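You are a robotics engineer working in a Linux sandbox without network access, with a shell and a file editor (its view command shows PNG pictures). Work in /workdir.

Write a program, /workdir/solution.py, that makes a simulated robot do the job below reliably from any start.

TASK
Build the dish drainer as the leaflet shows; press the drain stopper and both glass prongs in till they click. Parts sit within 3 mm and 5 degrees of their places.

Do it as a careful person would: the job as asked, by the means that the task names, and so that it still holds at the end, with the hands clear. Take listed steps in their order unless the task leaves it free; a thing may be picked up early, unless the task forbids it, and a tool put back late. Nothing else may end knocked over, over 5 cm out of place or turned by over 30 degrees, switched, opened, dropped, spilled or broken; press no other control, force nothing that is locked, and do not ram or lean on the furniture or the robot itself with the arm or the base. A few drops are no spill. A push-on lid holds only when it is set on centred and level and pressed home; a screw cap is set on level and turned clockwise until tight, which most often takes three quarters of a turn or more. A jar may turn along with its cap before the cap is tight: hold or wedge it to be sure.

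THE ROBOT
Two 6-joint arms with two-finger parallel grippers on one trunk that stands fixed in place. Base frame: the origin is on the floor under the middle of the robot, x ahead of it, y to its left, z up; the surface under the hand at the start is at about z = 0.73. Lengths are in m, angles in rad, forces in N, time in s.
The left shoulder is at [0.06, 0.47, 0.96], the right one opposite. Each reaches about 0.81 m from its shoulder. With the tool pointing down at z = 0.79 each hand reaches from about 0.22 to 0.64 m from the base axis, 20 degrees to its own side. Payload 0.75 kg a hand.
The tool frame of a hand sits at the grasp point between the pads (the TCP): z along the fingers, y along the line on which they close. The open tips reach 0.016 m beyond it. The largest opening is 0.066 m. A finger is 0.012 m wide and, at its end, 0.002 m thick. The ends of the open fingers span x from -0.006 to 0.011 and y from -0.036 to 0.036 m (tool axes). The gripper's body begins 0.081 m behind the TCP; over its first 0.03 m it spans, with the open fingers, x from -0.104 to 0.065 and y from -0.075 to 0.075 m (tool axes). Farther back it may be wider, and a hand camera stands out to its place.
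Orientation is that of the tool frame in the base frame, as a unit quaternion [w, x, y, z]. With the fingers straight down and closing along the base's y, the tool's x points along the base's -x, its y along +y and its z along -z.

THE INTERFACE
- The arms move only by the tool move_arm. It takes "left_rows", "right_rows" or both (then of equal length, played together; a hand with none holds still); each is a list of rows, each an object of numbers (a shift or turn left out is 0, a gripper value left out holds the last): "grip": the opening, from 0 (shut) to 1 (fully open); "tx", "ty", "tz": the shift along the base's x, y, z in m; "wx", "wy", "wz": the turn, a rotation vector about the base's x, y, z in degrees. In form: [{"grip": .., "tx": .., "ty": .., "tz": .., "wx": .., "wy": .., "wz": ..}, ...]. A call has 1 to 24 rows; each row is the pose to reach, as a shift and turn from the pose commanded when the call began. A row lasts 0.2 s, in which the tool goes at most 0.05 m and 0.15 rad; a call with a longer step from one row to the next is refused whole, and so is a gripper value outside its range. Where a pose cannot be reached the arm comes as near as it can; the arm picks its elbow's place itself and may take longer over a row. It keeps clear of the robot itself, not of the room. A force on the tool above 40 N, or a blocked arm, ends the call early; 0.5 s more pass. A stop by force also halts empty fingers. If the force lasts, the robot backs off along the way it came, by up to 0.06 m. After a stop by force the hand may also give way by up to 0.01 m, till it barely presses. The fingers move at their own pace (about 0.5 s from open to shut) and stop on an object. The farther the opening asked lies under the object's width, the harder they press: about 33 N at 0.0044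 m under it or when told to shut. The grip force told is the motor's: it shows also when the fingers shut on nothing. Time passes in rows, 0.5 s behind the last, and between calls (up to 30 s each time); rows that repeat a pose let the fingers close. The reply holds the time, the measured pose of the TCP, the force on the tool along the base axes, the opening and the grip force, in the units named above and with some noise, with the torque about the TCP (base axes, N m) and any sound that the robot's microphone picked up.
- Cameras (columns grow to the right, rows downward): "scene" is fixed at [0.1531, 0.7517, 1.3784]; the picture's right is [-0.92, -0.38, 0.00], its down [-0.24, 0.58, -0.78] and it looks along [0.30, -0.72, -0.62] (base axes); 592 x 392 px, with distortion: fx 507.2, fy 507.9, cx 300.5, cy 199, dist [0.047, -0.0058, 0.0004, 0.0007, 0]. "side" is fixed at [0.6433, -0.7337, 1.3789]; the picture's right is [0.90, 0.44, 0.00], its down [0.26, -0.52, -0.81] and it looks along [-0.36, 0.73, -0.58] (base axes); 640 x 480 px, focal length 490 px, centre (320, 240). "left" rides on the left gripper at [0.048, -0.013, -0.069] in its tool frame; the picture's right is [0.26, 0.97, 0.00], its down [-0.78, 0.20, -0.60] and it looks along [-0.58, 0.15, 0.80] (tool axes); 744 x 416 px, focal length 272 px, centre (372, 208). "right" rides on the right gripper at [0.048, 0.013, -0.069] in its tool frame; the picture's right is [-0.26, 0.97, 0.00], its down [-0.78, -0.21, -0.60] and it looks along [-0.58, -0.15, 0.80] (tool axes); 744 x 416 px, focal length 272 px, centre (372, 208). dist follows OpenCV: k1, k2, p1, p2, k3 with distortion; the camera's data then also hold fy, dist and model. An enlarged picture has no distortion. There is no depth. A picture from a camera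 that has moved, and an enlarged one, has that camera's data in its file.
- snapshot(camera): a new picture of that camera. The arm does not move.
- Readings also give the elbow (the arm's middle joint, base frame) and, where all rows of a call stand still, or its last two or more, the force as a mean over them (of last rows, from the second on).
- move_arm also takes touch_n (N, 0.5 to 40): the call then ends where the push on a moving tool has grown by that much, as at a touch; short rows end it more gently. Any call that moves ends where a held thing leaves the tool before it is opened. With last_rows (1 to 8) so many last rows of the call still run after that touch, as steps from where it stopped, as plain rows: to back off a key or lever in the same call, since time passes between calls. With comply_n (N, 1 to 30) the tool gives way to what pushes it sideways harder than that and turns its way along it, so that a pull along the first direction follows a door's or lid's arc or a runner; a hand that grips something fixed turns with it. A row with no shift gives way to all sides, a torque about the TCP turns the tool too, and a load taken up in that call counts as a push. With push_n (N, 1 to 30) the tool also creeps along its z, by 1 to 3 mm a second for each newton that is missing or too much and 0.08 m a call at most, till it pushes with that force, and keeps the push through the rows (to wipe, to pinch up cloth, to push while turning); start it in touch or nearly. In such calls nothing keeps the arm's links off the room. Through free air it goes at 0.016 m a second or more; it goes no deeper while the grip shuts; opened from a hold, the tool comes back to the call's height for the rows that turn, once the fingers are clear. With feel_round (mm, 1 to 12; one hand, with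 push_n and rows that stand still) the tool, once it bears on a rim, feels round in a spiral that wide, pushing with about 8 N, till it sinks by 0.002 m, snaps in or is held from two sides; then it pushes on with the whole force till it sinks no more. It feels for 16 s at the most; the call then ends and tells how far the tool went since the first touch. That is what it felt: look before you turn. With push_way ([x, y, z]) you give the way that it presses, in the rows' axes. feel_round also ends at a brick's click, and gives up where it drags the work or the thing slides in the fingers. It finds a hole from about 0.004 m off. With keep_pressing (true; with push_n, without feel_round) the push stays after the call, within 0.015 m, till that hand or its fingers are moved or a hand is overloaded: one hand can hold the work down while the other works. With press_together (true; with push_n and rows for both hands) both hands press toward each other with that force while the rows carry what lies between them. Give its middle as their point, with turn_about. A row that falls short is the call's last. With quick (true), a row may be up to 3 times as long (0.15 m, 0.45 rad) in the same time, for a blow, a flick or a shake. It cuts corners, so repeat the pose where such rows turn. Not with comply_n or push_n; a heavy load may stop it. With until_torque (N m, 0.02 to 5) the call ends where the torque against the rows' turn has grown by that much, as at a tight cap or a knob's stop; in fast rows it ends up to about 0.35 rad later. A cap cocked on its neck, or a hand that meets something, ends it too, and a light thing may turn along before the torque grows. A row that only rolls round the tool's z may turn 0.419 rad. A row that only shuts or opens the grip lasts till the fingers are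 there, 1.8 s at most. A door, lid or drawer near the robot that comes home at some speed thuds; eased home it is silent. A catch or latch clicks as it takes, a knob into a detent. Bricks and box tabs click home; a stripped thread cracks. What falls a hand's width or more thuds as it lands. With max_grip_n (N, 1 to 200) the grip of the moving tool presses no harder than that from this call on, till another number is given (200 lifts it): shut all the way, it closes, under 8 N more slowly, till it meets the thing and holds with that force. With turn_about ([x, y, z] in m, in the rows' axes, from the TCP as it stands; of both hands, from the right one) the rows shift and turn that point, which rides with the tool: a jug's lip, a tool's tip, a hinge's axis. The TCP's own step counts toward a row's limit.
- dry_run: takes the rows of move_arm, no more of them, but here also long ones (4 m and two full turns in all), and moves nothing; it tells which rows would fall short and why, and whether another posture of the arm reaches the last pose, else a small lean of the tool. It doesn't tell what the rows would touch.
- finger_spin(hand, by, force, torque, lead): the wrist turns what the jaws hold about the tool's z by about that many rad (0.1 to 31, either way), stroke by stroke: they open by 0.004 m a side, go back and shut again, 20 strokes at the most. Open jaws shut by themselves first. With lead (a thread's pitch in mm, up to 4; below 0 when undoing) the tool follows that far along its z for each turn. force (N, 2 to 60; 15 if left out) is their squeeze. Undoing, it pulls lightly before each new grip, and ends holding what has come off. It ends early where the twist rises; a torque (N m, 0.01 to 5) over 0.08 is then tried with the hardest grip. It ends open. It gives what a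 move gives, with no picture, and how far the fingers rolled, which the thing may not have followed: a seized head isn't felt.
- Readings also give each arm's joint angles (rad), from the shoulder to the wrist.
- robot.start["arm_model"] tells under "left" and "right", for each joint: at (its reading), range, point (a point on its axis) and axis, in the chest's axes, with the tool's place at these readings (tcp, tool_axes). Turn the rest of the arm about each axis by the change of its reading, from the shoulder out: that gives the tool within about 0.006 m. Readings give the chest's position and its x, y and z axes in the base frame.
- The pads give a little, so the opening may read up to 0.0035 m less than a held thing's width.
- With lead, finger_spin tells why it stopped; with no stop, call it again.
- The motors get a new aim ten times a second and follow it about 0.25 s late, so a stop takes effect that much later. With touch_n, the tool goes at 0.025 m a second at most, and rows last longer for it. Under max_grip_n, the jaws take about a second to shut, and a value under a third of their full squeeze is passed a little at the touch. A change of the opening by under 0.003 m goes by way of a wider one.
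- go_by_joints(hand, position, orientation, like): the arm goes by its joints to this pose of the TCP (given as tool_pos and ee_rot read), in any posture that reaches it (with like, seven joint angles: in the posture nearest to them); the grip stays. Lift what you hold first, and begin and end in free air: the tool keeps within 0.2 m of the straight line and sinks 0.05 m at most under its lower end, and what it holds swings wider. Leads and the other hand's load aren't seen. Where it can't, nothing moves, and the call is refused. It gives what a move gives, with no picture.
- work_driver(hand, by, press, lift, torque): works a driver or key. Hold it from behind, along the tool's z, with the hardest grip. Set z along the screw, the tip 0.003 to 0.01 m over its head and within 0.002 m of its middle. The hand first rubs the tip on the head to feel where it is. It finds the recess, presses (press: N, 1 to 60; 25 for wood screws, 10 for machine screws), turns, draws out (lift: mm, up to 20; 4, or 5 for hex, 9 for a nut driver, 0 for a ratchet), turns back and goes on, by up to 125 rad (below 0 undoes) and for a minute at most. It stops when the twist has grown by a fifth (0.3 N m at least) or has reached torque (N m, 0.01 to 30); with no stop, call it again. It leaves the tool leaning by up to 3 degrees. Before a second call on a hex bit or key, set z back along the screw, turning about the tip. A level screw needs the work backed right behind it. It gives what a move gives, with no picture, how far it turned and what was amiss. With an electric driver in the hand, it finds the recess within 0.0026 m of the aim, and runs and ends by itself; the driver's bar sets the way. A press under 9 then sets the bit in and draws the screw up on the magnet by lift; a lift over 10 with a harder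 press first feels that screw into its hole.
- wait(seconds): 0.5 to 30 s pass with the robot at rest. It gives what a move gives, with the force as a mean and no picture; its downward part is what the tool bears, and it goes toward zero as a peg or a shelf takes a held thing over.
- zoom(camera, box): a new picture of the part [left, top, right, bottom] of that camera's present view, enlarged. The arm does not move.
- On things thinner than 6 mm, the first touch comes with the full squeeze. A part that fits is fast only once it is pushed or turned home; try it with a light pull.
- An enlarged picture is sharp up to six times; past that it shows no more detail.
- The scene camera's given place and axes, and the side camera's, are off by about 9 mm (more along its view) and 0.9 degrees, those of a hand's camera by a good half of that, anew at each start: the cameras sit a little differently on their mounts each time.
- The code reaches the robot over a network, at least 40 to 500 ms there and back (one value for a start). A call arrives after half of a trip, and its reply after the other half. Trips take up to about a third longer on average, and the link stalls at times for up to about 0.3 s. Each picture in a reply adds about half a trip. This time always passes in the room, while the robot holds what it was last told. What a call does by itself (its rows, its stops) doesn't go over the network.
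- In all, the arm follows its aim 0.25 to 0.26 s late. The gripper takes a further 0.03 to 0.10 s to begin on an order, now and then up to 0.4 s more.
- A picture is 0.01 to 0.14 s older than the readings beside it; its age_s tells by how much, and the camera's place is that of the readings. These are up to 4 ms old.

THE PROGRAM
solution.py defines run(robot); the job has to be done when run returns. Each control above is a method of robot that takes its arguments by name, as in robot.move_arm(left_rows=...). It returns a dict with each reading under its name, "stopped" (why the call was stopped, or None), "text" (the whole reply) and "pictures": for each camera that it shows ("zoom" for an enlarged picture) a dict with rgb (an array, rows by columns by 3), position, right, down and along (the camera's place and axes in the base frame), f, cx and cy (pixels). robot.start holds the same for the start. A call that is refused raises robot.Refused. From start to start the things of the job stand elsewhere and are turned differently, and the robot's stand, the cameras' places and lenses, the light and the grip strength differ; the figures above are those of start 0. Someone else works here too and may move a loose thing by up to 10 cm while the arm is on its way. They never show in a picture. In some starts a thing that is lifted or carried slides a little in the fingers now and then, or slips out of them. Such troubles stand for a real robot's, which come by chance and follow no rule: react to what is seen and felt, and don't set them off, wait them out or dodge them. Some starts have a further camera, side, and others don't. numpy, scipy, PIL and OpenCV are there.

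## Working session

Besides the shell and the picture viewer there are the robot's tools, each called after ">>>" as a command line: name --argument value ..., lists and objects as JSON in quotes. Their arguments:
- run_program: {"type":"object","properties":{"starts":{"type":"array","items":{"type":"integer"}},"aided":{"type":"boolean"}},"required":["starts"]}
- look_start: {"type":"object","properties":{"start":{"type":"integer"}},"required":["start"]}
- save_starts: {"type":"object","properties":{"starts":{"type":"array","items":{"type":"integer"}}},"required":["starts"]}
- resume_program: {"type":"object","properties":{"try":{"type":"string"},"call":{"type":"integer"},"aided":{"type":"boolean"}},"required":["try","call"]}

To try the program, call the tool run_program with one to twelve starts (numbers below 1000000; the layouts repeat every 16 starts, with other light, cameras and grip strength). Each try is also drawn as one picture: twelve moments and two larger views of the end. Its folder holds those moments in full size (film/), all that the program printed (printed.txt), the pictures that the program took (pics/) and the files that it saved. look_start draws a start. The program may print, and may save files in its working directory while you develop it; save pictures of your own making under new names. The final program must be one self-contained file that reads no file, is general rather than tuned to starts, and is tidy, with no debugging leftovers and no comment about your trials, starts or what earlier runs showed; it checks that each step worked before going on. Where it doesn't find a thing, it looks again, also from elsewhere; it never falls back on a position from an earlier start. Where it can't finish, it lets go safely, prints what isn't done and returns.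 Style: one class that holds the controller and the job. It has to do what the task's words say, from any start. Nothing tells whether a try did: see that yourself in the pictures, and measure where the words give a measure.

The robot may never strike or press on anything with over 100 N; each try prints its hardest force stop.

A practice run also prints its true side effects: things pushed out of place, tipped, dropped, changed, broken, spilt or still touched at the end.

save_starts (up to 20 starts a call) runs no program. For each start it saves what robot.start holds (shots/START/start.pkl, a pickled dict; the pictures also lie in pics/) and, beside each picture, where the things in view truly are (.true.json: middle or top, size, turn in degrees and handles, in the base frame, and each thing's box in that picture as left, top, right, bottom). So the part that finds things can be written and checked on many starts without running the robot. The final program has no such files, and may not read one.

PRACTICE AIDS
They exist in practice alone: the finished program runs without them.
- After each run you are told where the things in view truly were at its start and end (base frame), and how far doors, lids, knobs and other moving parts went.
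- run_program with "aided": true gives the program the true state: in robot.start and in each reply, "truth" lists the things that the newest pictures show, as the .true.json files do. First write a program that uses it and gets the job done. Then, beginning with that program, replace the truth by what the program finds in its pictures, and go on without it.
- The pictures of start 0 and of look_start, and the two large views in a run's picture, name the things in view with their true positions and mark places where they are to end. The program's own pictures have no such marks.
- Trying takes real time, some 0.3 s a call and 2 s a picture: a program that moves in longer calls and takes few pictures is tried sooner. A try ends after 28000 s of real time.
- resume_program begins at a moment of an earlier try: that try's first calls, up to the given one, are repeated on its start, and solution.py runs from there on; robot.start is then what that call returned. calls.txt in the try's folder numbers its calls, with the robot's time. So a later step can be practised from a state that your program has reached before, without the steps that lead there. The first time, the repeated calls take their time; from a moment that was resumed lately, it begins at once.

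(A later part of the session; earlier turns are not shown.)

View /workdir/runs/001_start0/leaf.png

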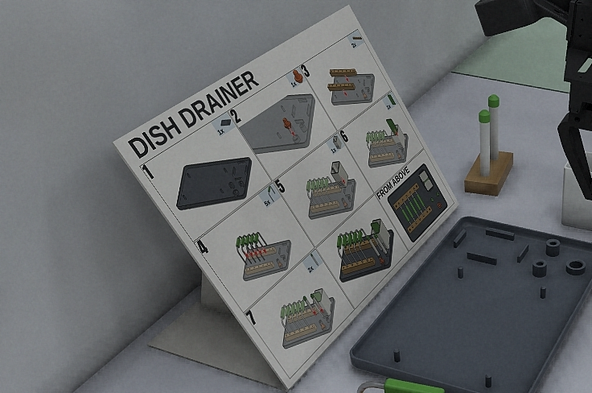

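```bash
cd /workdir; cat > mont.py <<'EOF'
import sys
from PIL import Image
def mont(files, out, cols=2, scale=1.0):
    ims=[Image.open(f).convert('RGB') if isinstance(f,str) else Image.fromarray(f) for f in files]
    w=max(i.width for i in ims); h=max(i.height for i in ims)
    rows=(len(ims)+cols-1)//cols
    M=Image.new('RGB',(w*cols,h*rows))
    for k,i in enumerate(ims): M.paste(i,((k%cols)*w,(k//cols)*h))
    if scale!=1: M=M.resize((int(M.width*scale),int(M.height*scale)),Image.LANCZOS)
    M.save(out)
if __name__=='__main__':
    mont(sys.argv[4:],sys.argv[1],int(sys.argv[2]),float(sys.argv[3]))
EOF
mkdir -p tmp; R=runs/001_start0; python3 mont.py tmp/a.png 2 1 $R/base.png $R/hoops.png $R/sbase.png $R/scup.png
python3 - <<'EOF'
import json,pickle,glob
from mont import mont
for s in range(16):
    T={}
    st=pickle.load(open(f'shots/{s}/start.pkl','rb'))
    for f in glob.glob(f'shots/{s}/pics/*.true.json'):
        for t in json.load(open(f))['things']:
            T[(t['name'],tuple(t['centre']))]=t
    print('---',s,list(st['pictures']), st['pictures']['scene']['position'],st['pictures']['scene']['rgb'].shape, st['pictures']['scene']['f'], st['pictures']['left']['rgb'].shape,st['pictures']['left']['f'], st['chest position'], st['left_tool_pos'],st['right_tool_pos'], st['arm_model']['left']['point'][1])
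    seen=set()
    for k,t in T.items():
        if t['name'] in ('plate hoop','glass prong') and t['name'] in seen: continue
        seen.add(t['name'])
        print('  ',t['name'],t['centre'],t['size'],t['yaw'], sum(1 for q in T if q[0]==t['name']))
mont([pickle.load(open(f'shots/{s}/start.pkl','rb'))['pictures']['scene']['rgb'] for s in range(1,7)],'tmp/b.png',3,0.9)
EOF
```

```text
--- 0 ['scene', 'right', 'left', 'side'] [0.1531 0.7517 1.3784] (392, 592, 3) 507.2 (416, 744, 3) 272.3 [0.0, -0.0, 0.9599] [0.3323, 0.1225, 1.0256] [0.3332, -0.12, 0.9966] [0.06, 0.47, 0.0]
   drainer base [0.494, -0.008, 0.742] [0.32, 0.21, 0.024] -89.0 1
   drainer rail [0.273, 0.077, 0.741] [0.196, 0.024, 0.022] -92.0 2
   drainer rail [0.328, -0.156, 0.741] [0.196, 0.024, 0.022] -76.0 2
   plate hoop [0.434, 0.403, 0.789] [0.012, 0.117, 0.102] -82.0 5
   cutlery cup [0.439, -0.251, 0.775] [0.056, 0.084, 0.09] -87.0 1
   cup divider [0.412, -0.374, 0.792] [0.049, 0.004, 0.105] -81.0 1
   glass prong [0.618, -0.279, 0.793] [0.016, 0.016, 0.114] 99.0 2
   drain stopper [0.308, -0.292, 0.743] [0.025, 0.025, 0.027] -37.0 1
   hoop holder [0.444, 0.327, 0.752] [0.2, 0.14, 0.044] -82.0 1
   divider rack [0.412, -0.374, 0.75] [0.07, 0.044, 0.04] -81.0 1
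   prong holder [0.622, -0.305, 0.74] [0.1, 0.05, 0.02] -81.0 1
--- 1 ['scene', 'right', 'left', 'side'] [0.2301 0.78   1.4292] (392, 592, 3) 524.5 (416, 744, 3) 272.3 [0.0, -0.0001, 0.96] [0.3681, 0.1993, 1.0427] [0.2811, -0.0702, 1.0461] [0.06, 0.47, 0.0]
   drainer base [0.544, 0.037, 0.742] [0.32, 0.21, 0.024] -87.0 1
   drainer rail [0.353, 0.18, 0.741] [0.196, 0.024, 0.022] -98.0 2
   drainer rail [0.368, -0.046, 0.741] [0.196, 0.024, 0.022] -107.0 2
   plate hoop [0.604, 0.45, 0.789] [0.012, 0.117, 0.102] -84.0 5
   cutlery cup [0.502, -0.194, 0.775] [0.056, 0.084, 0.09] 3.0 1
   cup divider [0.418, -0.216, 0.792] [0.049, 0.004, 0.105] -75.0 1
   glass prong [0.619, -0.219, 0.793] [0.016, 0.016, 0.114] 89.0 2
   drain stopper [0.357, -0.304, 0.743] [0.025, 0.025, 0.027] -127.0 1
   divider rack [0.418, -0.216, 0.75] [0.07, 0.044, 0.04] -75.0 1
   hoop holder [0.612, 0.374, 0.752] [0.2, 0.14, 0.044] -84.0 1
--- 2 ['scene', 'right', 'left', 'side'] [ 0.3301 -0.7623  1.3495] (392, 592, 3) 410.9 (416, 744, 3) 272.3 [-0.0, -0.0, 0.96] [0.3206, 0.1518, 1.0662] [0.3335, -0.1188, 1.0317] [0.06, 0.47, 0.0]
   drainer base [0.539, -0.027, 0.742] [0.32, 0.21, 0.024] -91.0 1
   drainer rail [0.377, 0.106, 0.741] [0.196, 0.024, 0.022] -102.0 2
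   drainer rail [0.399, -0.14, 0.741] [0.196, 0.024, 0.022] -88.0 2
   plate hoop [0.502, 0.349, 0.789] [0.012, 0.117, 0.102] -63.0 5
   cutlery cup [0.405, -0.325, 0.775] [0.056, 0.084, 0.09] 10.0 1
   cup divider [0.506, -0.375, 0.792] [0.049, 0.004, 0.105] -97.0 1
   glass prong [0.579, -0.29, 0.793] [0.016, 0.016, 0.114] 112.0 2
   drain stopper [0.448, -0.231, 0.743] [0.025, 0.025, 0.027] -65.0 1
   hoop holder [0.537, 0.281, 0.752] [0.2, 0.14, 0.044] -63.0 1
   divider rack [0.506, -0.375, 0.75] [0.07, 0.044, 0.04] -97.0 1
   prong holder [0.588, -0.315, 0.74] [0.1, 0.05, 0.02] -68.0 1
--- 3 ['scene', 'right', 'left', 'side'] [-0.0693 -0.9059  2.1278] (392, 592, 3) 524.5 (416, 744, 3) 272.3 [0.0, -0.0001, 0.9601] [0.4149, 0.3588, 1.0695] [0.2835, -0.0624, 1.0621] [0.06, 0.47, 0.0]
   drainer base [0.546, 0.113, 0.742] [0.32, 0.21, 0.024] -90.0 1
   drainer rail [0.342, 0.202, 0.741] [0.196, 0.024, 0.022] -79.0 2
   drainer rail [0.384, -0.064, 0.741] [0.196, 0.024, 0.022] -91.0 2
   plate hoop [0.504, 0.502, 0.789] [0.012, 0.117, 0.102] -80.0 5
   cutlery cup [0.476, -0.144, 0.775] [0.056, 0.084, 0.09] -93.0 1
   cup divider [0.606, -0.297, 0.792] [0.049, 0.004, 0.105] -65.0 1
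   glass prong [0.582, -0.097, 0.793] [0.016, 0.016, 0.114] 86.0 2
   drain stopper [0.356, 0.068, 0.743] [0.025, 0.025, 0.027] -63.0 1
   hoop holder [0.517, 0.427, 0.752] [0.2, 0.14, 0.044] -80.0 1
   prong holder [0.58, -0.123, 0.74] [0.1, 0.05, 0.02] -94.0 1
--- 4 ['scene', 'right', 'left', 'side'] [ 0.2174 -0.5766  1.6301] (392, 592, 3) 462.3 (416, 744, 3) 272.3 [0.0, -0.0002, 0.96] [0.3737, 0.1878, 0.9865] [0.3309, -0.127, 1.055] [0.06, 0.47, 0.0]
   drainer base [0.536, 0.055, 0.742] [0.32, 0.21, 0.024] -85.0 1
   drainer rail [0.37, 0.336, 0.741] [0.196, 0.024, 0.022] -70.0 2
   drainer rail [0.359, -0.008, 0.741] [0.196, 0.024, 0.022] -80.0 2
   plate hoop [0.567, 0.433, 0.789] [0.012, 0.117, 0.102] -86.0 5
   cutlery cup [0.482, -0.206, 0.775] [0.056, 0.084, 0.09] -108.0 1
   cup divider [0.369, -0.18, 0.792] [0.049, 0.004, 0.105] -80.0 1
   glass prong [0.599, -0.208, 0.793] [0.016, 0.016, 0.114] 87.0 2
   drain stopper [0.705, -0.34, 0.743] [0.025, 0.025, 0.027] -32.0 1
   divider rack [0.369, -0.18, 0.75] [0.07, 0.044, 0.04] -80.0 1
   hoop holder [0.572, 0.357, 0.752] [0.2, 0.14, 0.044] -86.0 1
   prong holder [0.598, -0.234, 0.74] [0.1, 0.05, 0.02] -93.0 1
--- 5 ['scene', 'right', 'left', 'side'] [ 0.5773 -0.7739  1.3755] (392, 592, 3) 367.2 (416, 744, 3) 272.3 [-0.0002, 0.0002, 0.9599] [0.3446, 0.0813, 1.0223] [0.3524, -0.225, 1.0572] [0.06, 0.47, 0.0]
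   drainer base [0.458, -0.071, 0.742] [0.32, 0.21, 0.024] -88.0 1
   drainer rail [0.271, 0.098, 0.741] [0.196, 0.024, 0.022] 116.0 2
   drainer rail [0.271, -0.167, 0.741] [0.196, 0.024, 0.022] -109.0 2
   plate hoop [0.495, 0.345, 0.789] [0.012, 0.117, 0.102] -71.0 5
   cutlery cup [0.294, -0.419, 0.775] [0.056, 0.084, 0.09] -78.0 1
   cup divider [0.285, -0.318, 0.792] [0.049, 0.004, 0.105] -96.0 1
   glass prong [0.549, -0.337, 0.793] [0.016, 0.016, 0.114] 62.0 2
   drain stopper [0.412, -0.439, 0.743] [0.025, 0.025, 0.027] -85.0 1
   divider rack [0.285, -0.318, 0.75] [0.07, 0.044, 0.04] -96.0 1
   hoop holder [0.52, 0.273, 0.752] [0.2, 0.14, 0.044] -71.0 1
   prong holder [0.537, -0.36, 0.74] [0.1, 0.05, 0.02] -118.0 1
--- 6 ['scene', 'right', 'left', 'side'] [-0.3473  0.962   1.9673] (392, 592, 3) 524.5 (416, 744, 3) 272.3 [0.0002, -0.0001, 0.96] [0.3429, 0.0882, 0.9813] [0.3168, -0.1587, 1.0534] [0.06, 0.47, 0.0]
   drainer base [0.42, -0.047, 0.742] [0.32, 0.21, 0.024] -89.0 1
   drainer rail [0.269, 0.088, 0.741] [0.196, 0.024, 0.022] 89.0 2
   drainer rail [0.263, -0.155, 0.741] [0.196, 0.024, 0.022] -84.0 2
   plate hoop [0.481, 0.342, 0.789] [0.012, 0.117, 0.102] -107.0 5
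   cutlery cup [0.307, -0.379, 0.775] [0.056, 0.084, 0.09] 8.0 1
   cup divider [0.435, -0.37, 0.792] [0.049, 0.004, 0.105] -85.0 1
   glass prong [0.522, -0.333, 0.793] [0.016, 0.016, 0.114] 87.0 2
   drain stopper [0.235, -0.287, 0.743] [0.025, 0.025, 0.027] -136.0 1
   hoop holder [0.459, 0.269, 0.752] [0.2, 0.14, 0.044] -107.0 1
   divider rack [0.435, -0.37, 0.75] [0.07, 0.044, 0.04] -85.0 1
   leaflet [0.678, -0.093, 0.863] [0.42, 0.193, 0.265] -89.0 1
--- 7 ['scene', 'right', 'left', 'side'] [ 0.2094 -0.7288  1.4636] (392, 592, 3) 375.3 (416, 744, 3) 272.3 [-0.0, 0.0, 0.96] [0.3366, 0.1111, 1.0482] [0.3293, -0.1302, 1.0526] [0.06, 0.47, 0.0]
   drainer base [0.471, -0.08, 0.742] [0.32, 0.21, 0.024] -93.0 1
   drainer rail [0.364, 0.214, 0.741] [0.196, 0.024, 0.022] 108.0 2
   drainer rail [0.287, 0.059, 0.741] [0.196, 0.024, 0.022] -89.0 2
   plate hoop [0.538, 0.351, 0.789] [0.012, 0.117, 0.102] -98.0 5
   cutlery cup [0.299, -0.235, 0.775] [0.056, 0.084, 0.09] -175.0 1
   cup divider [0.48, -0.449, 0.792] [0.049, 0.004, 0.105] -65.0 1
   glass prong [0.566, -0.293, 0.793] [0.016, 0.016, 0.114] 95.0 2
   drain stopper [0.321, -0.124, 0.743] [0.025, 0.025, 0.027] -153.0 1
   hoop holder [0.527, 0.276, 0.752] [0.2, 0.14, 0.044] -98.0 1
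   prong holder [0.568, -0.319, 0.74] [0.1, 0.05, 0.02] -85.0 1
--- 8 ['scene', 'right', 'left', 'side'] [-0.1378  0.5909  1.8791] (392, 592, 3) 524.5 (416, 744, 3) 272.3 [0.0001, -0.0001, 0.9599] [0.331, 0.1252, 0.9912] [0.3365, -0.1102, 1.0187] [0.06, 0.47, 0.0]
   drainer base [0.468, -0.022, 0.742] [0.32, 0.21, 0.024] -89.0 1
   drainer rail [0.299, 0.111, 0.741] [0.196, 0.024, 0.022] -80.0 2
   drainer rail [0.328, -0.118, 0.741] [0.196, 0.024, 0.022] -90.0 2
   plate hoop [0.499, 0.406, 0.789] [0.012, 0.117, 0.102] -96.0 5
   cutlery cup [0.338, -0.343, 0.775] [0.056, 0.084, 0.09] -115.0 1
   cup divider [0.435, -0.386, 0.792] [0.049, 0.004, 0.105] -97.0 1
   glass prong [0.568, -0.276, 0.793] [0.016, 0.016, 0.114] 91.0 2
   drain stopper [0.283, -0.251, 0.743] [0.025, 0.025, 0.027] -162.0 1
   hoop holder [0.491, 0.331, 0.752] [0.2, 0.14, 0.044] -96.0 1
   divider rack [0.435, -0.386, 0.75] [0.07, 0.044, 0.04] -97.0 1
   prong holder [0.568, -0.302, 0.74] [0.1, 0.05, 0.02] -89.0 1
--- 9 ['scene', 'right', 'left', 'side'] [ 0.0031 -1.0925  1.5217] (392, 592, 3) 524.5 (416, 744, 3) 272.3 [0.0001, 0.0001, 0.96] [0.3385, 0.105, 1.0248] [0.386, -0.2245, 1.0345] [0.06, 0.47, 0.0]
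   drainer base [0.488, -0.054, 0.742] [0.32, 0.21, 0.024] -88.0 1
   drainer rail [0.302, 0.19, 0.741] [0.196, 0.024, 0.022] 75.0 2
   drainer rail [0.313, -0.098, 0.741] [0.196, 0.024, 0.022] 112.0 2
   plate hoop [0.439, 0.314, 0.789] [0.012, 0.117, 0.102] -93.0 5
   cutlery cup [0.45, -0.299, 0.775] [0.056, 0.084, 0.09] -168.0 1
   cup divider [0.519, -0.448, 0.792] [0.049, 0.004, 0.105] -73.0 1
   glass prong [0.548, -0.263, 0.793] [0.016, 0.016, 0.114] 90.0 2
   drain stopper [0.383, -0.346, 0.743] [0.025, 0.025, 0.027] -88.0 1
   hoop holder [0.435, 0.238, 0.752] [0.2, 0.14, 0.044] -93.0 1
   prong holder [0.548, -0.289, 0.74] [0.1, 0.05, 0.02] -90.0 1
   divider rack [0.519, -0.448, 0.75] [0.07, 0.044, 0.04] -73.0 1
--- 10 ['scene', 'right', 'left', 'side'] [-0.3009 -0.8849  1.9997] (392, 592, 3) 524.5 (416, 744, 3) 272.3 [0.0, 0.0, 0.9601] [0.3604, 0.2133, 1.0297] [0.3364, -0.1102, 1.0473] [0.06, 0.47, 0.0]
   drainer base [0.571, 0.01, 0.742] [0.32, 0.21, 0.024] -89.0 1
   drainer rail [0.419, 0.261, 0.741] [0.196, 0.024, 0.022] -96.0 2
   drainer rail [0.386, -0.091, 0.741] [0.196, 0.024, 0.022] -91.0 2
   plate hoop [0.604, 0.447, 0.789] [0.012, 0.117, 0.102] -118.0 5
   cutlery cup [0.438, -0.345, 0.775] [0.056, 0.084, 0.09] 45.0 1
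   cup divider [0.549, -0.297, 0.792] [0.049, 0.004, 0.105] -73.0 1
   glass prong [0.709, -0.201, 0.793] [0.016, 0.016, 0.114] 91.0 2
   drain stopper [0.48, -0.244, 0.743] [0.025, 0.025, 0.027] 84.0 1
   hoop holder [0.568, 0.38, 0.752] [0.2, 0.14, 0.044] -118.0 1
   divider rack [0.549, -0.297, 0.75] [0.07, 0.044, 0.04] -73.0 1
--- 11 ['scene', 'right', 'left', 'side'] [0.5567 0.7368 1.4707] (392, 592, 3) 374.4 (416, 744, 3) 272.3 [0.0001, 0.0001, 0.9599] [0.3606, 0.213, 1.0597] [0.3383, -0.105, 0.9765] [0.06, 0.47, 0.0]
   drainer base [0.552, 0.047, 0.742] [0.32, 0.21, 0.024] -86.0 1
   drainer rail [0.365, 0.237, 0.741] [0.196, 0.024, 0.022] 68.0 2
   drainer rail [0.337, -0.167, 0.741] [0.196, 0.024, 0.022] 90.0 2
   plate hoop [0.553, 0.441, 0.789] [0.012, 0.117, 0.102] -100.0 5
   cutlery cup [0.424, -0.212, 0.775] [0.056, 0.084, 0.09] 20.0 1
   cup divider [0.509, -0.293, 0.792] [0.049, 0.004, 0.105] -98.0 1
   glass prong [0.591, -0.193, 0.793] [0.016, 0.016, 0.114] 93.0 2
   drain stopper [0.529, -0.378, 0.743] [0.025, 0.025, 0.027] -3.0 1
   divider rack [0.509, -0.293, 0.75] [0.07, 0.044, 0.04] -98.0 1
   prong holder [0.592, -0.219, 0.74] [0.1, 0.05, 0.02] -87.0 1
   hoop holder [0.54, 0.366, 0.752] [0.2, 0.14, 0.044] -100.0 1
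--- 12 ['scene', 'right', 'left', 'side'] [-0.1082 -0.8142  1.6979] (392, 592, 3) 524.5 (416, 744, 3) 272.3 [-0.0002, -0.0001, 0.96] [0.3367, 0.1107, 1.0026] [0.3438, -0.2388, 1.071] [0.06, 0.47, 0.0]
   drainer base [0.474, -0.095, 0.742] [0.32, 0.21, 0.024] -92.0 1
   drainer rail [0.303, 0.167, 0.741] [0.196, 0.024, 0.022] -103.0 2
   drainer rail [0.325, -0.089, 0.741] [0.196, 0.024, 0.022] -86.0 2
   plate hoop [0.495, 0.3, 0.789] [0.012, 0.117, 0.102] -112.0 5
   cutlery cup [0.431, -0.313, 0.775] [0.056, 0.084, 0.09] -94.0 1
   cup divider [0.448, -0.404, 0.792] [0.049, 0.004, 0.105] -55.0 1
   glass prong [0.565, -0.309, 0.793] [0.016, 0.016, 0.114] 90.0 2
   drain stopper [0.371, -0.372, 0.743] [0.025, 0.025, 0.027] 85.0 1
   hoop holder [0.466, 0.23, 0.752] [0.2, 0.14, 0.044] -112.0 1
   divider rack [0.448, -0.404, 0.75] [0.07, 0.044, 0.04] -55.0 1
   prong holder [0.564, -0.335, 0.74] [0.1, 0.05, 0.02] -90.0 1
--- 13 ['scene', 'right', 'left', 'side'] [ 0.5339 -0.7599  1.509 ] (392, 592, 3) 331.5 (416, 744, 3) 272.3 [0.0, 0.0, 0.96] [0.3464, 0.0745, 0.9854] [0.408, -0.2823, 1.0364] [0.06, 0.47, 0.0]
   drainer base [0.543, -0.07, 0.742] [0.32, 0.21, 0.024] -90.0 1
   drainer rail [0.369, -0.004, 0.741] [0.196, 0.024, 0.022] -115.0 2
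   drainer rail [0.366, -0.306, 0.741] [0.196, 0.024, 0.022] 91.0 2
   plate hoop [0.567, 0.336, 0.789] [0.012, 0.117, 0.102] -98.0 5
   cutlery cup [0.595, -0.423, 0.775] [0.056, 0.084, 0.09] -75.0 1
   cup divider [0.481, -0.313, 0.792] [0.049, 0.004, 0.105] -63.0 1
   glass prong [0.597, -0.284, 0.793] [0.016, 0.016, 0.114] 88.0 2
   drain stopper [0.423, -0.495, 0.743] [0.025, 0.025, 0.027] -177.0 1
   divider rack [0.481, -0.313, 0.75] [0.07, 0.044, 0.04] -63.0 1
   prong holder [0.596, -0.31, 0.74] [0.1, 0.05, 0.02] -92.0 1
   hoop holder [0.556, 0.261, 0.752] [0.2, 0.14, 0.044] -98.0 1
--- 14 ['scene', 'right', 'left', 'side'] [-0.3156  0.6566  2.3215] (392, 592, 3) 524.5 (416, 744, 3) 272.3 [-0.0001, -0.0002, 0.96] [0.3498, 0.0542, 0.994] [0.3643, -0.3368, 1.0385] [0.06, 0.47, 0.0]
   drainer base [0.427, -0.129, 0.742] [0.32, 0.21, 0.024] 90.0 1
   drainer rail [0.248, 0.086, 0.741] [0.196, 0.024, 0.022] -82.0 2
   drainer rail [0.269, -0.189, 0.741] [0.196, 0.024, 0.022] -97.0 2
   plate hoop [0.418, 0.282, 0.789] [0.012, 0.117, 0.102] -60.0 5
   cutlery cup [0.542, -0.487, 0.775] [0.056, 0.084, 0.09] 139.0 1
   cup divider [0.261, -0.358, 0.792] [0.049, 0.004, 0.105] -121.0 1
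   glass prong [0.527, -0.337, 0.793] [0.016, 0.016, 0.114] 90.0 2
   drain stopper [0.404, -0.453, 0.743] [0.025, 0.025, 0.027] 169.0 1
   hoop holder [0.455, 0.216, 0.752] [0.2, 0.14, 0.044] -60.0 1
   divider rack [0.261, -0.358, 0.75] [0.07, 0.044, 0.04] -121.0 1
   prong holder [0.527, -0.363, 0.74] [0.1, 0.05, 0.02] -90.0 1
--- 15 ['scene', 'right', 'left', 'side'] [ 0.1913 -0.692   1.8708] (392, 592, 3) 524.5 (416, 744, 3) 272.3 [0.0001, 0.0, 0.96] [0.3926, 0.2758, 0.9878] [0.3459, -0.0749, 0.9928] [0.06, 0.47, 0.0]
   drainer base [0.452, 0.084, 0.742] [0.32, 0.21, 0.024] -92.0 1
   drainer rail [0.224, 0.268, 0.741] [0.196, 0.024, 0.022] 86.0 2
   drainer rail [0.213, -0.151, 0.741] [0.196, 0.024, 0.022] 89.0 2
   plate hoop [0.335, 0.473, 0.789] [0.012, 0.117, 0.102] -77.0 5
   cutlery cup [0.3, -0.148, 0.775] [0.056, 0.084, 0.09] -62.0 1
   cup divider [0.436, -0.257, 0.792] [0.049, 0.004, 0.105] -57.0 1
   glass prong [0.542, -0.173, 0.793] [0.016, 0.016, 0.114] 86.0 2
   drain stopper [0.409, -0.18, 0.743] [0.025, 0.025, 0.027] 121.0 1
   hoop holder [0.352, 0.398, 0.752] [0.2, 0.14, 0.044] -77.0 1
   divider rack [0.436, -0.257, 0.75] [0.07, 0.044, 0.04] -57.0 1
   prong holder [0.54, -0.199, 0.74] [0.1, 0.05, 0.02] -94.0 1
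```

View /workdir/tmp/a.png

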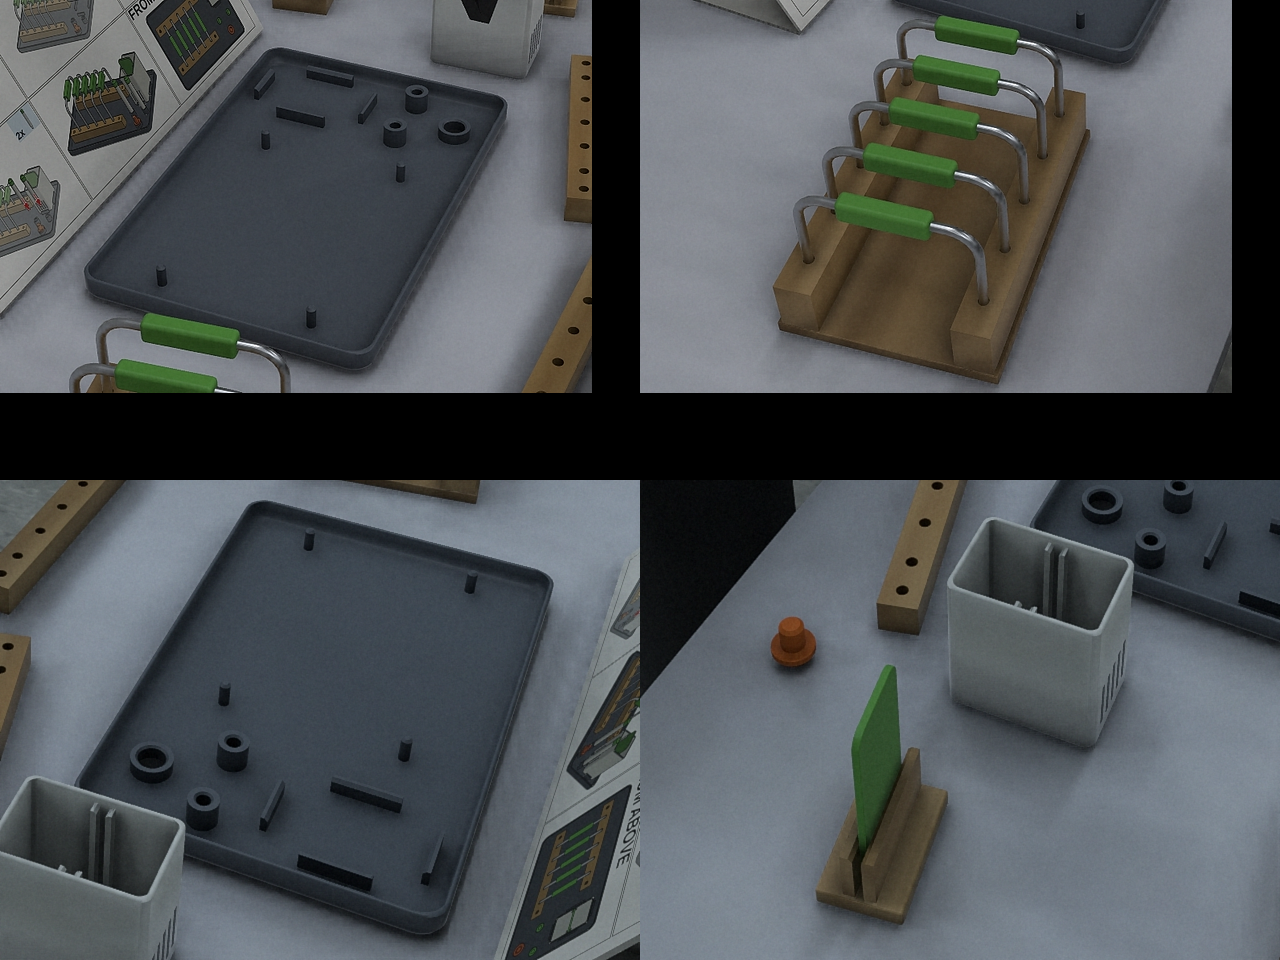

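View /workdir/tmp/b.png

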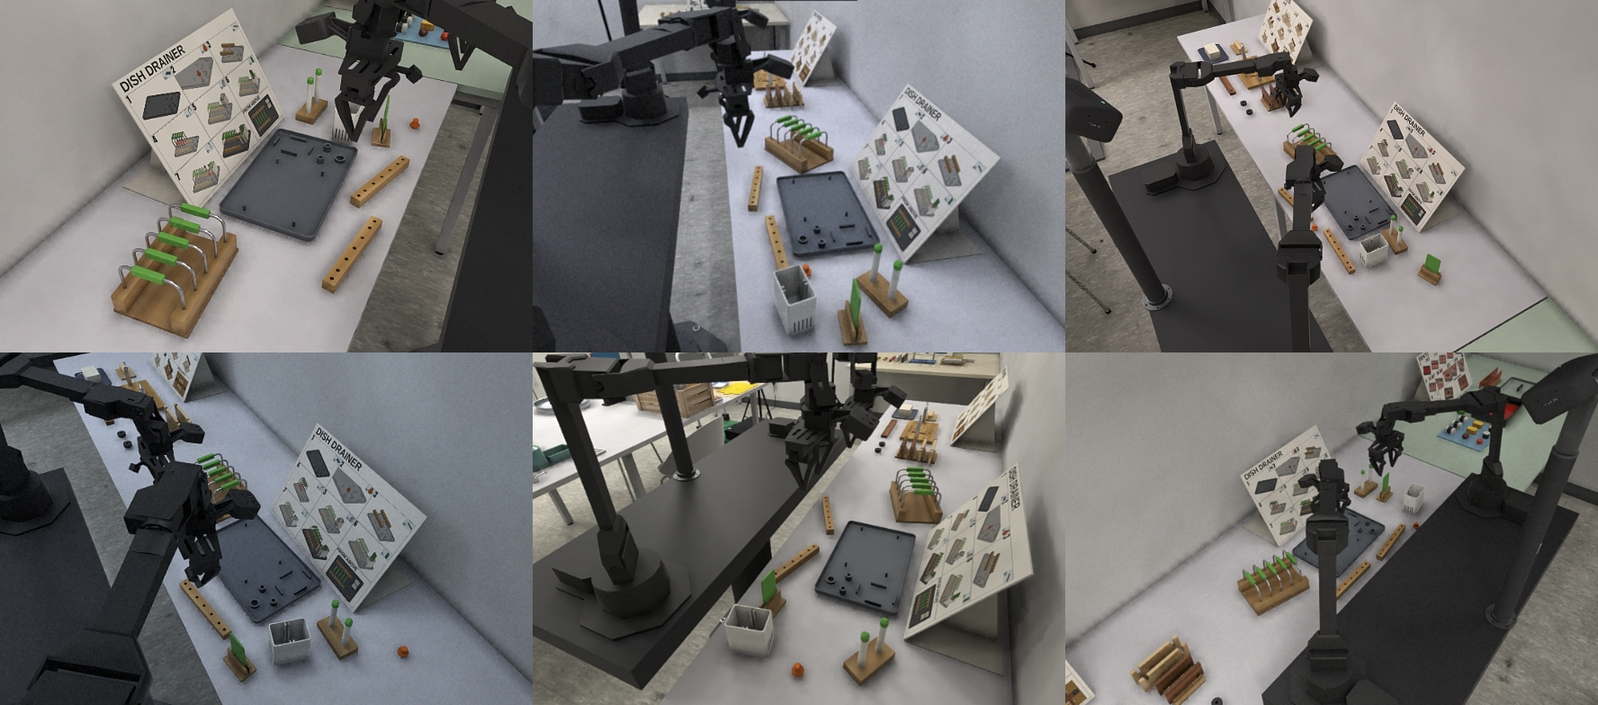

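```bash
cd /workdir; cat > solution.py <<'EOF'
import numpy as np, pickle
from PIL import Image
def run(robot):
    def z(cam, box, name):
        r = robot.zoom(camera=cam, box=box)
        p = r['pictures']['zoom']
        print(name, p['rgb'].shape, r['text'])
        Image.fromarray(p['rgb']).save(name + '.png')
    r = robot.go_by_joints(hand='right', position=[0.50, -0.02, 1.04], orientation=[0.0, 1.0, 0.0, 0.0]) if False else None
    r = robot.move_arm(left_rows=[dict(tx=0.14*k/8, ty=-0.14*k/8, tz=0.03*k/8, wy=-40*k/8) for k in range(1,9)], right_rows=[dict(ty=-0.25*k/8) for k in range(1,9)])
    print(r['text'], list(r), list(r.get('pictures',{})))
    r = robot.snapshot(camera='left')
    print(r['text'], list(r))
    Image.fromarray(r['pictures']['left']['rgb']).save('l.png')
    for i,y in enumerate([0,70,140]):
        for j,x in enumerate([180,280,380]):
            z('left',[x,y,x+140,y+80],f'z{i}{j}')
EOF
python3 - <<'EOF'
import json,pickle,glob
from mont import mont
mont([pickle.load(open(f'shots/{s}/start.pkl','rb'))['pictures'][c]['rgb'] for s in (14,15,13) for c in ('scene','side')],'tmp/b.png',2,0.9)
EOF
```

```text
(no output)
```

>>> run_program --starts '[1]' --aided true

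```text
start 1: the program ran to its end; ended at 5 s after 11 calls; force stops 0; side effects: none; picture: runs/003_start1/film.png
truly, at the start (base frame, m): drainer base middle [0.544, 0.037, 0.742], turned -87.0 degrees; drainer rail middle [0.353, 0.18, 0.741], turned -98.0 degrees; drainer rail middle [0.368, -0.046, 0.741], turned -107.0 degrees; plate hoop middle [0.604, 0.45, 0.789], turned -84.0 degrees; plate hoop middle [0.608, 0.412, 0.789], turned -84.0 degrees; plate hoop middle [0.612, 0.374, 0.789], turned -84.0 degrees; plate hoop middle [0.615, 0.337, 0.789], turned -84.0 degrees; plate hoop middle [0.619, 0.299, 0.789], turned -84.0 degrees; cutlery cup middle [0.502, -0.194, 0.775], turned 3.0 degrees; cup divider middle [0.418, -0.216, 0.792], turned -75.0 degrees; glass prong middle [0.619, -0.219, 0.793], turned 89.0 degrees; glass prong middle [0.618, -0.271, 0.793], turned 89.0 degrees; drain stopper middle [0.357, -0.304, 0.743], turned -127.0 degrees; divider rack middle [0.418, -0.216, 0.75], turned -75.0 degrees; hoop holder middle [0.612, 0.374, 0.752], turned -84.0 degrees
truly, at the end (base frame, m): drainer base middle [0.544, 0.037, 0.742], turned -87.0 degrees; drainer rail middle [0.353, 0.18, 0.741], turned -98.0 degrees; drainer rail middle [0.368, -0.046, 0.741], turned -107.0 degrees; plate hoop middle [0.604, 0.45, 0.789], turned -84.0 degrees; plate hoop middle [0.608, 0.412, 0.789], turned -84.0 degrees; plate hoop middle [0.612, 0.374, 0.789], turned -84.0 degrees; plate hoop middle [0.615, 0.337, 0.789], turned -84.0 degrees; plate hoop middle [0.619, 0.299, 0.789], turned -84.0 degrees; cutlery cup middle [0.502, -0.194, 0.775], turned 3.0 degrees; cup divider middle [0.418, -0.216, 0.792], turned -75.0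 degrees; glass prong middle [0.619, -0.219, 0.793], turned 89.0 degrees; glass prong middle [0.618, -0.271, 0.793], turned 89.0 degrees; drain stopper middle [0.357, -0.304, 0.743], turned -127.0 degrees; divider rack middle [0.418, -0.216, 0.75], turned -75.0 degrees; leaflet middle [0.772, 0.017, 0.863], turned -90.0 degrees
time_s: 2.2
left_tool_pos: [0.5054, 0.06, 1.0691]
left_ee_rot: [0.335, 0.002, 0.942, 0.005]
left_force: [-14.4, 18.9, -8.7]
left_moment: [-0.04, 0.14, 0.02]
left_grip_width: 0.0659
left_grip_force: 0.2
left_joint angles: [0.911, 0.642, 0.0, 0.728, -0.541, 1.353, 0.911]
left_elbow: [0.1992, 0.2898, 1.165]
right_tool_pos: [0.2834, -0.3175, 1.0507]
right_ee_rot: [-0.005, -0.002, 1.0, -0.002]
right_force: [11.3, 9.1, 4.9]
right_moment: [0.06, -0.19, -0.03]
right_grip_width: 0.0659
right_grip_force: 0.2
right_joint angles: [0.597, -0.284, 0.0, 1.902, 0.003, 1.536, 0.592]
right_elbow: [0.0379, -0.485, 1.2649]
left joints allow a turn about the tool's z of: [3.84, -2.094]
right joints allow a turn about the tool's z of: [2.443, -3.491]
chest position: [0.0, -0.0001, 0.96]
chest axes: [[1.0, 0.0, 0.0], [0.0, 1.0, 0.0], [0.0, 0.0, 1.0]] ['stopped', 'text', 'time_s', 'left_tool_pos', 'left_ee_rot', 'left_force', 'left_moment', 'left_grip_width', 'left_grip_force', 'left_joint angles', 'left_elbow', 'right_tool_pos', 'right_ee_rot', 'right_force', 'right_moment', 'right_grip_width', 'right_grip_force', 'right_joint angles', 'right_elbow', "left joints allow a turn about the tool's z of", "right joints allow a turn about the tool's z of", 'chest position', 'chest axes', 'truth', 'pictures'] []
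taken ['stopped', 'text', 'taken', 'truth', 'pictures']
z00 (416, 744, 3) 5.20 times; it has an f, cx and cy of its own
z01 (416, 744, 3) 5.20 times; it has an f, cx and cy of its own
z02 (416, 744, 3) 5.20 times; it has an f, cx and cy of its own
z10 (416, 744, 3) 5.20 times; it has an f, cx and cy of its own
z11 (416, 744, 3) 5.20 times; it has an f, cx and cy of its own
z12 (416, 744, 3) 5.20 times; it has an f, cx and cy of its own
z20 (416, 744, 3) 5.20 times; it has an f, cx and cy of its own
z21 (416, 744, 3) 5.20 times; it has an f, cx and cy of its own
z22 (416, 744, 3) 5.20 times; it has an f, cx and cy of its own
```

View /workdir/tmp/b.png

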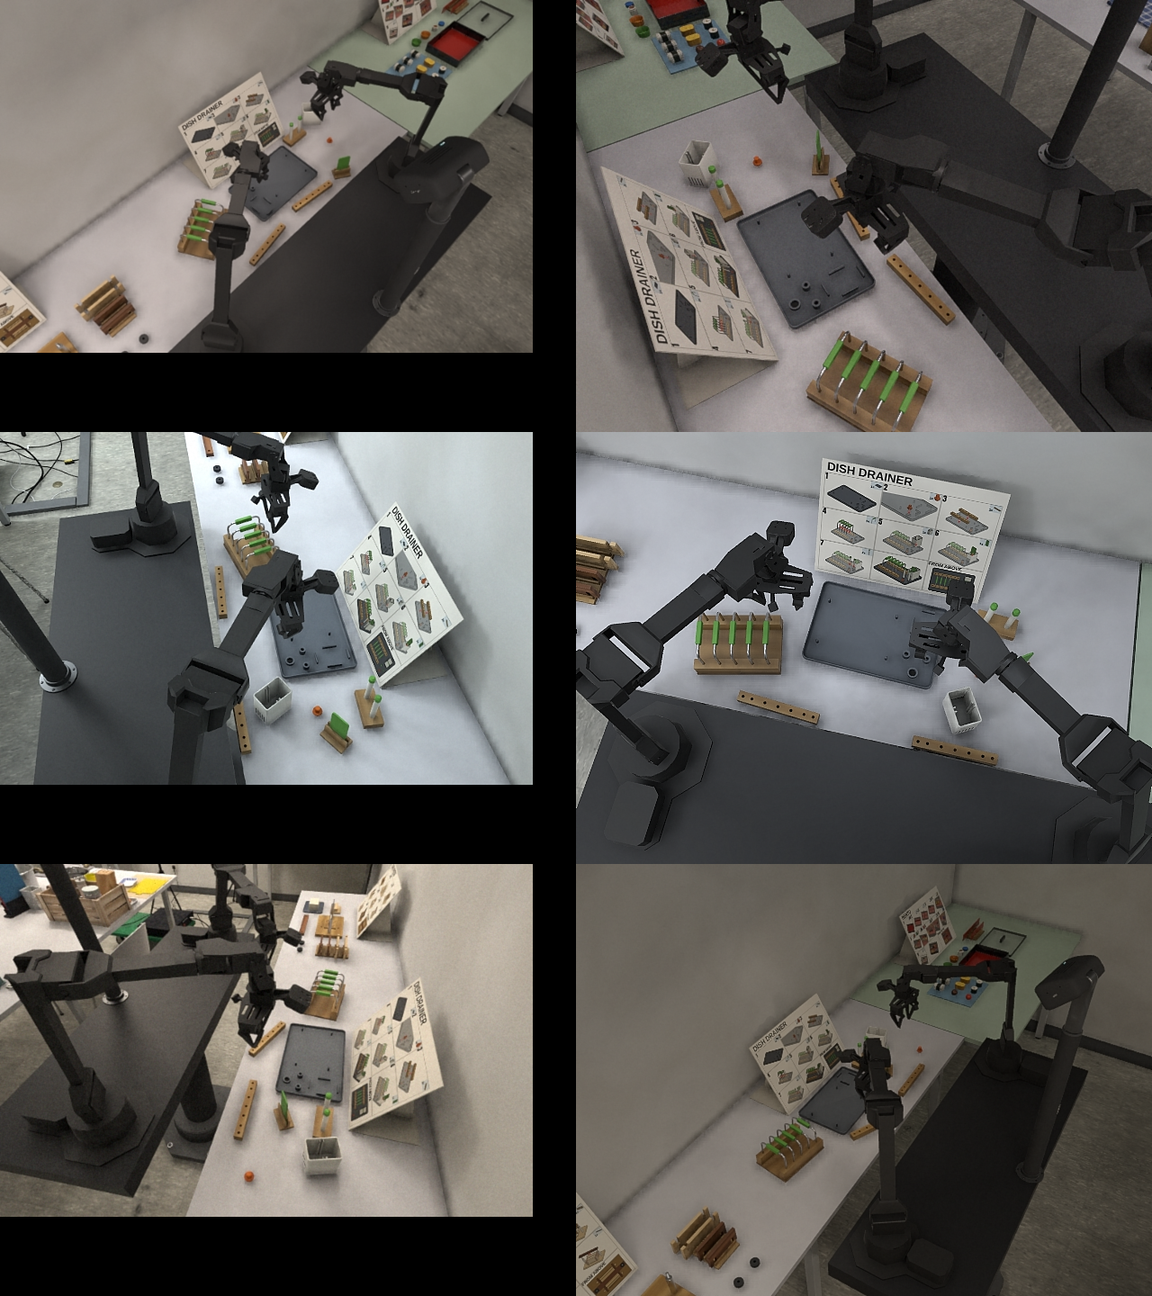

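```bash
cd /workdir; R=runs/003_start1; python3 mont.py tmp/a.png 3 0.7 $R/z*.png
```

```text
(no output)
```

View /workdir/runs/003_start1/l.png

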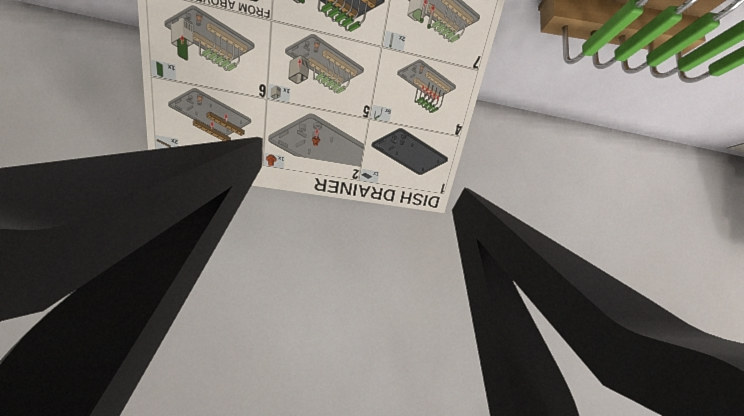

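```bash
cd /workdir; cat > solution.py <<'EOF'
import numpy as np, pickle
from PIL import Image
def run(robot):
    def z(cam, box, name):
        r = robot.zoom(camera=cam, box=box)
        p = r['pictures']['zoom']
        Image.fromarray(p['rgb'][::-1,::-1]).save(name + '.png')
    r = robot.move_arm(left_rows=[dict(tx=0.14*k/8, ty=-0.16*k/8, tz=0.03*k/8, wy=-30*k/8, wz=-10*k/8) for k in range(1,9)], right_rows=[dict(ty=-0.25*k/8) for k in range(1,9)])
    r = robot.snapshot(camera='left')
    p = r['pictures']['left']
    Image.fromarray(p['rgb']).save('l.png')
    for i in range(3):
        for j in range(3):
            s = (0.73-0.29*i)
            P = np.array([0.772-0.0965+0.15*s, 0.017+0.135*(1-j), 0.73+0.265*s]) - p['position']
            u = p['cx']+p['f']*(P@p['right'])/(P@p['along']); v = p['cy']+p['f']*(P@p['down'])/(P@p['along'])
            z('left',[int(u-70),max(0,int(v-40)),int(u+70),int(v+40)],f'z{i}{j}')
EOF
```

```text
(no output)
```

>>> run_program --starts '[1]' --aided true

```text
start 1: the program ran to its end; ended at 5 s after 11 calls; force stops 0; side effects: none; picture: runs/004_start1/film.png
truly, at the start (base frame, m): drainer base middle [0.544, 0.037, 0.742], turned -87.0 degrees; drainer rail middle [0.353, 0.18, 0.741], turned -98.0 degrees; drainer rail middle [0.368, -0.046, 0.741], turned -107.0 degrees; plate hoop middle [0.604, 0.45, 0.789], turned -84.0 degrees; plate hoop middle [0.608, 0.412, 0.789], turned -84.0 degrees; plate hoop middle [0.612, 0.374, 0.789], turned -84.0 degrees; plate hoop middle [0.615, 0.337, 0.789], turned -84.0 degrees; plate hoop middle [0.619, 0.299, 0.789], turned -84.0 degrees; cutlery cup middle [0.502, -0.194, 0.775], turned 3.0 degrees; cup divider middle [0.418, -0.216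, 0.792], turned -75.0 degrees; glass prong middle [0.619, -0.219, 0.793], turned 89.0 degrees; glass prong middle [0.618, -0.271, 0.793], turned 89.0 degrees; drain stopper middle [0.357, -0.304, 0.743], turned -127.0 degrees; divider rack middle [0.418, -0.216, 0.75], turned -75.0 degrees; hoop holder middle [0.612, 0.374, 0.752], turned -84.0 degrees
truly, at the end (base frame, m): drainer base middle [0.544, 0.037, 0.742], turned -87.0 degrees; drainer rail middle [0.353, 0.18, 0.741], turned -98.0 degrees; drainer rail middle [0.368, -0.046, 0.741], turned -107.0 degrees; plate hoop middle [0.604, 0.45, 0.789], turned -84.0 degrees; plate hoop middle [0.608, 0.412, 0.789], turned -84.0 degrees; plate hoop middle [0.612, 0.374, 0.789], turned -84.0 degrees; plate hoop middle [0.615, 0.337, 0.789], turned -84.0 degrees; plate hoop middle [0.619, 0.299, 0.789], turned -84.0 degrees; cutlery cup middle [0.502, -0.194, 0.775], turned 3.0 degrees; cup divider middle [0.418, -0.216, 0.792], turned -75.0 degrees; glass prong middle [0.619, -0.219, 0.793], turned 89.0 degrees; glass prong middle [0.618, -0.271, 0.793], turned 89.0 degrees; drain stopper middle [0.357, -0.304, 0.743], turned -127.0 degrees; divider rack middle [0.418, -0.216, 0.75], turned -75.0 degrees; leaflet middle [0.772, 0.017, 0.863], turned -90.0 degrees
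```

```bash
cd /workdir; R=$(ls -d runs/*|tail -1); python3 mont.py tmp/a.png 3 0.85 $R/z*.png
```

```text
(no output)
```

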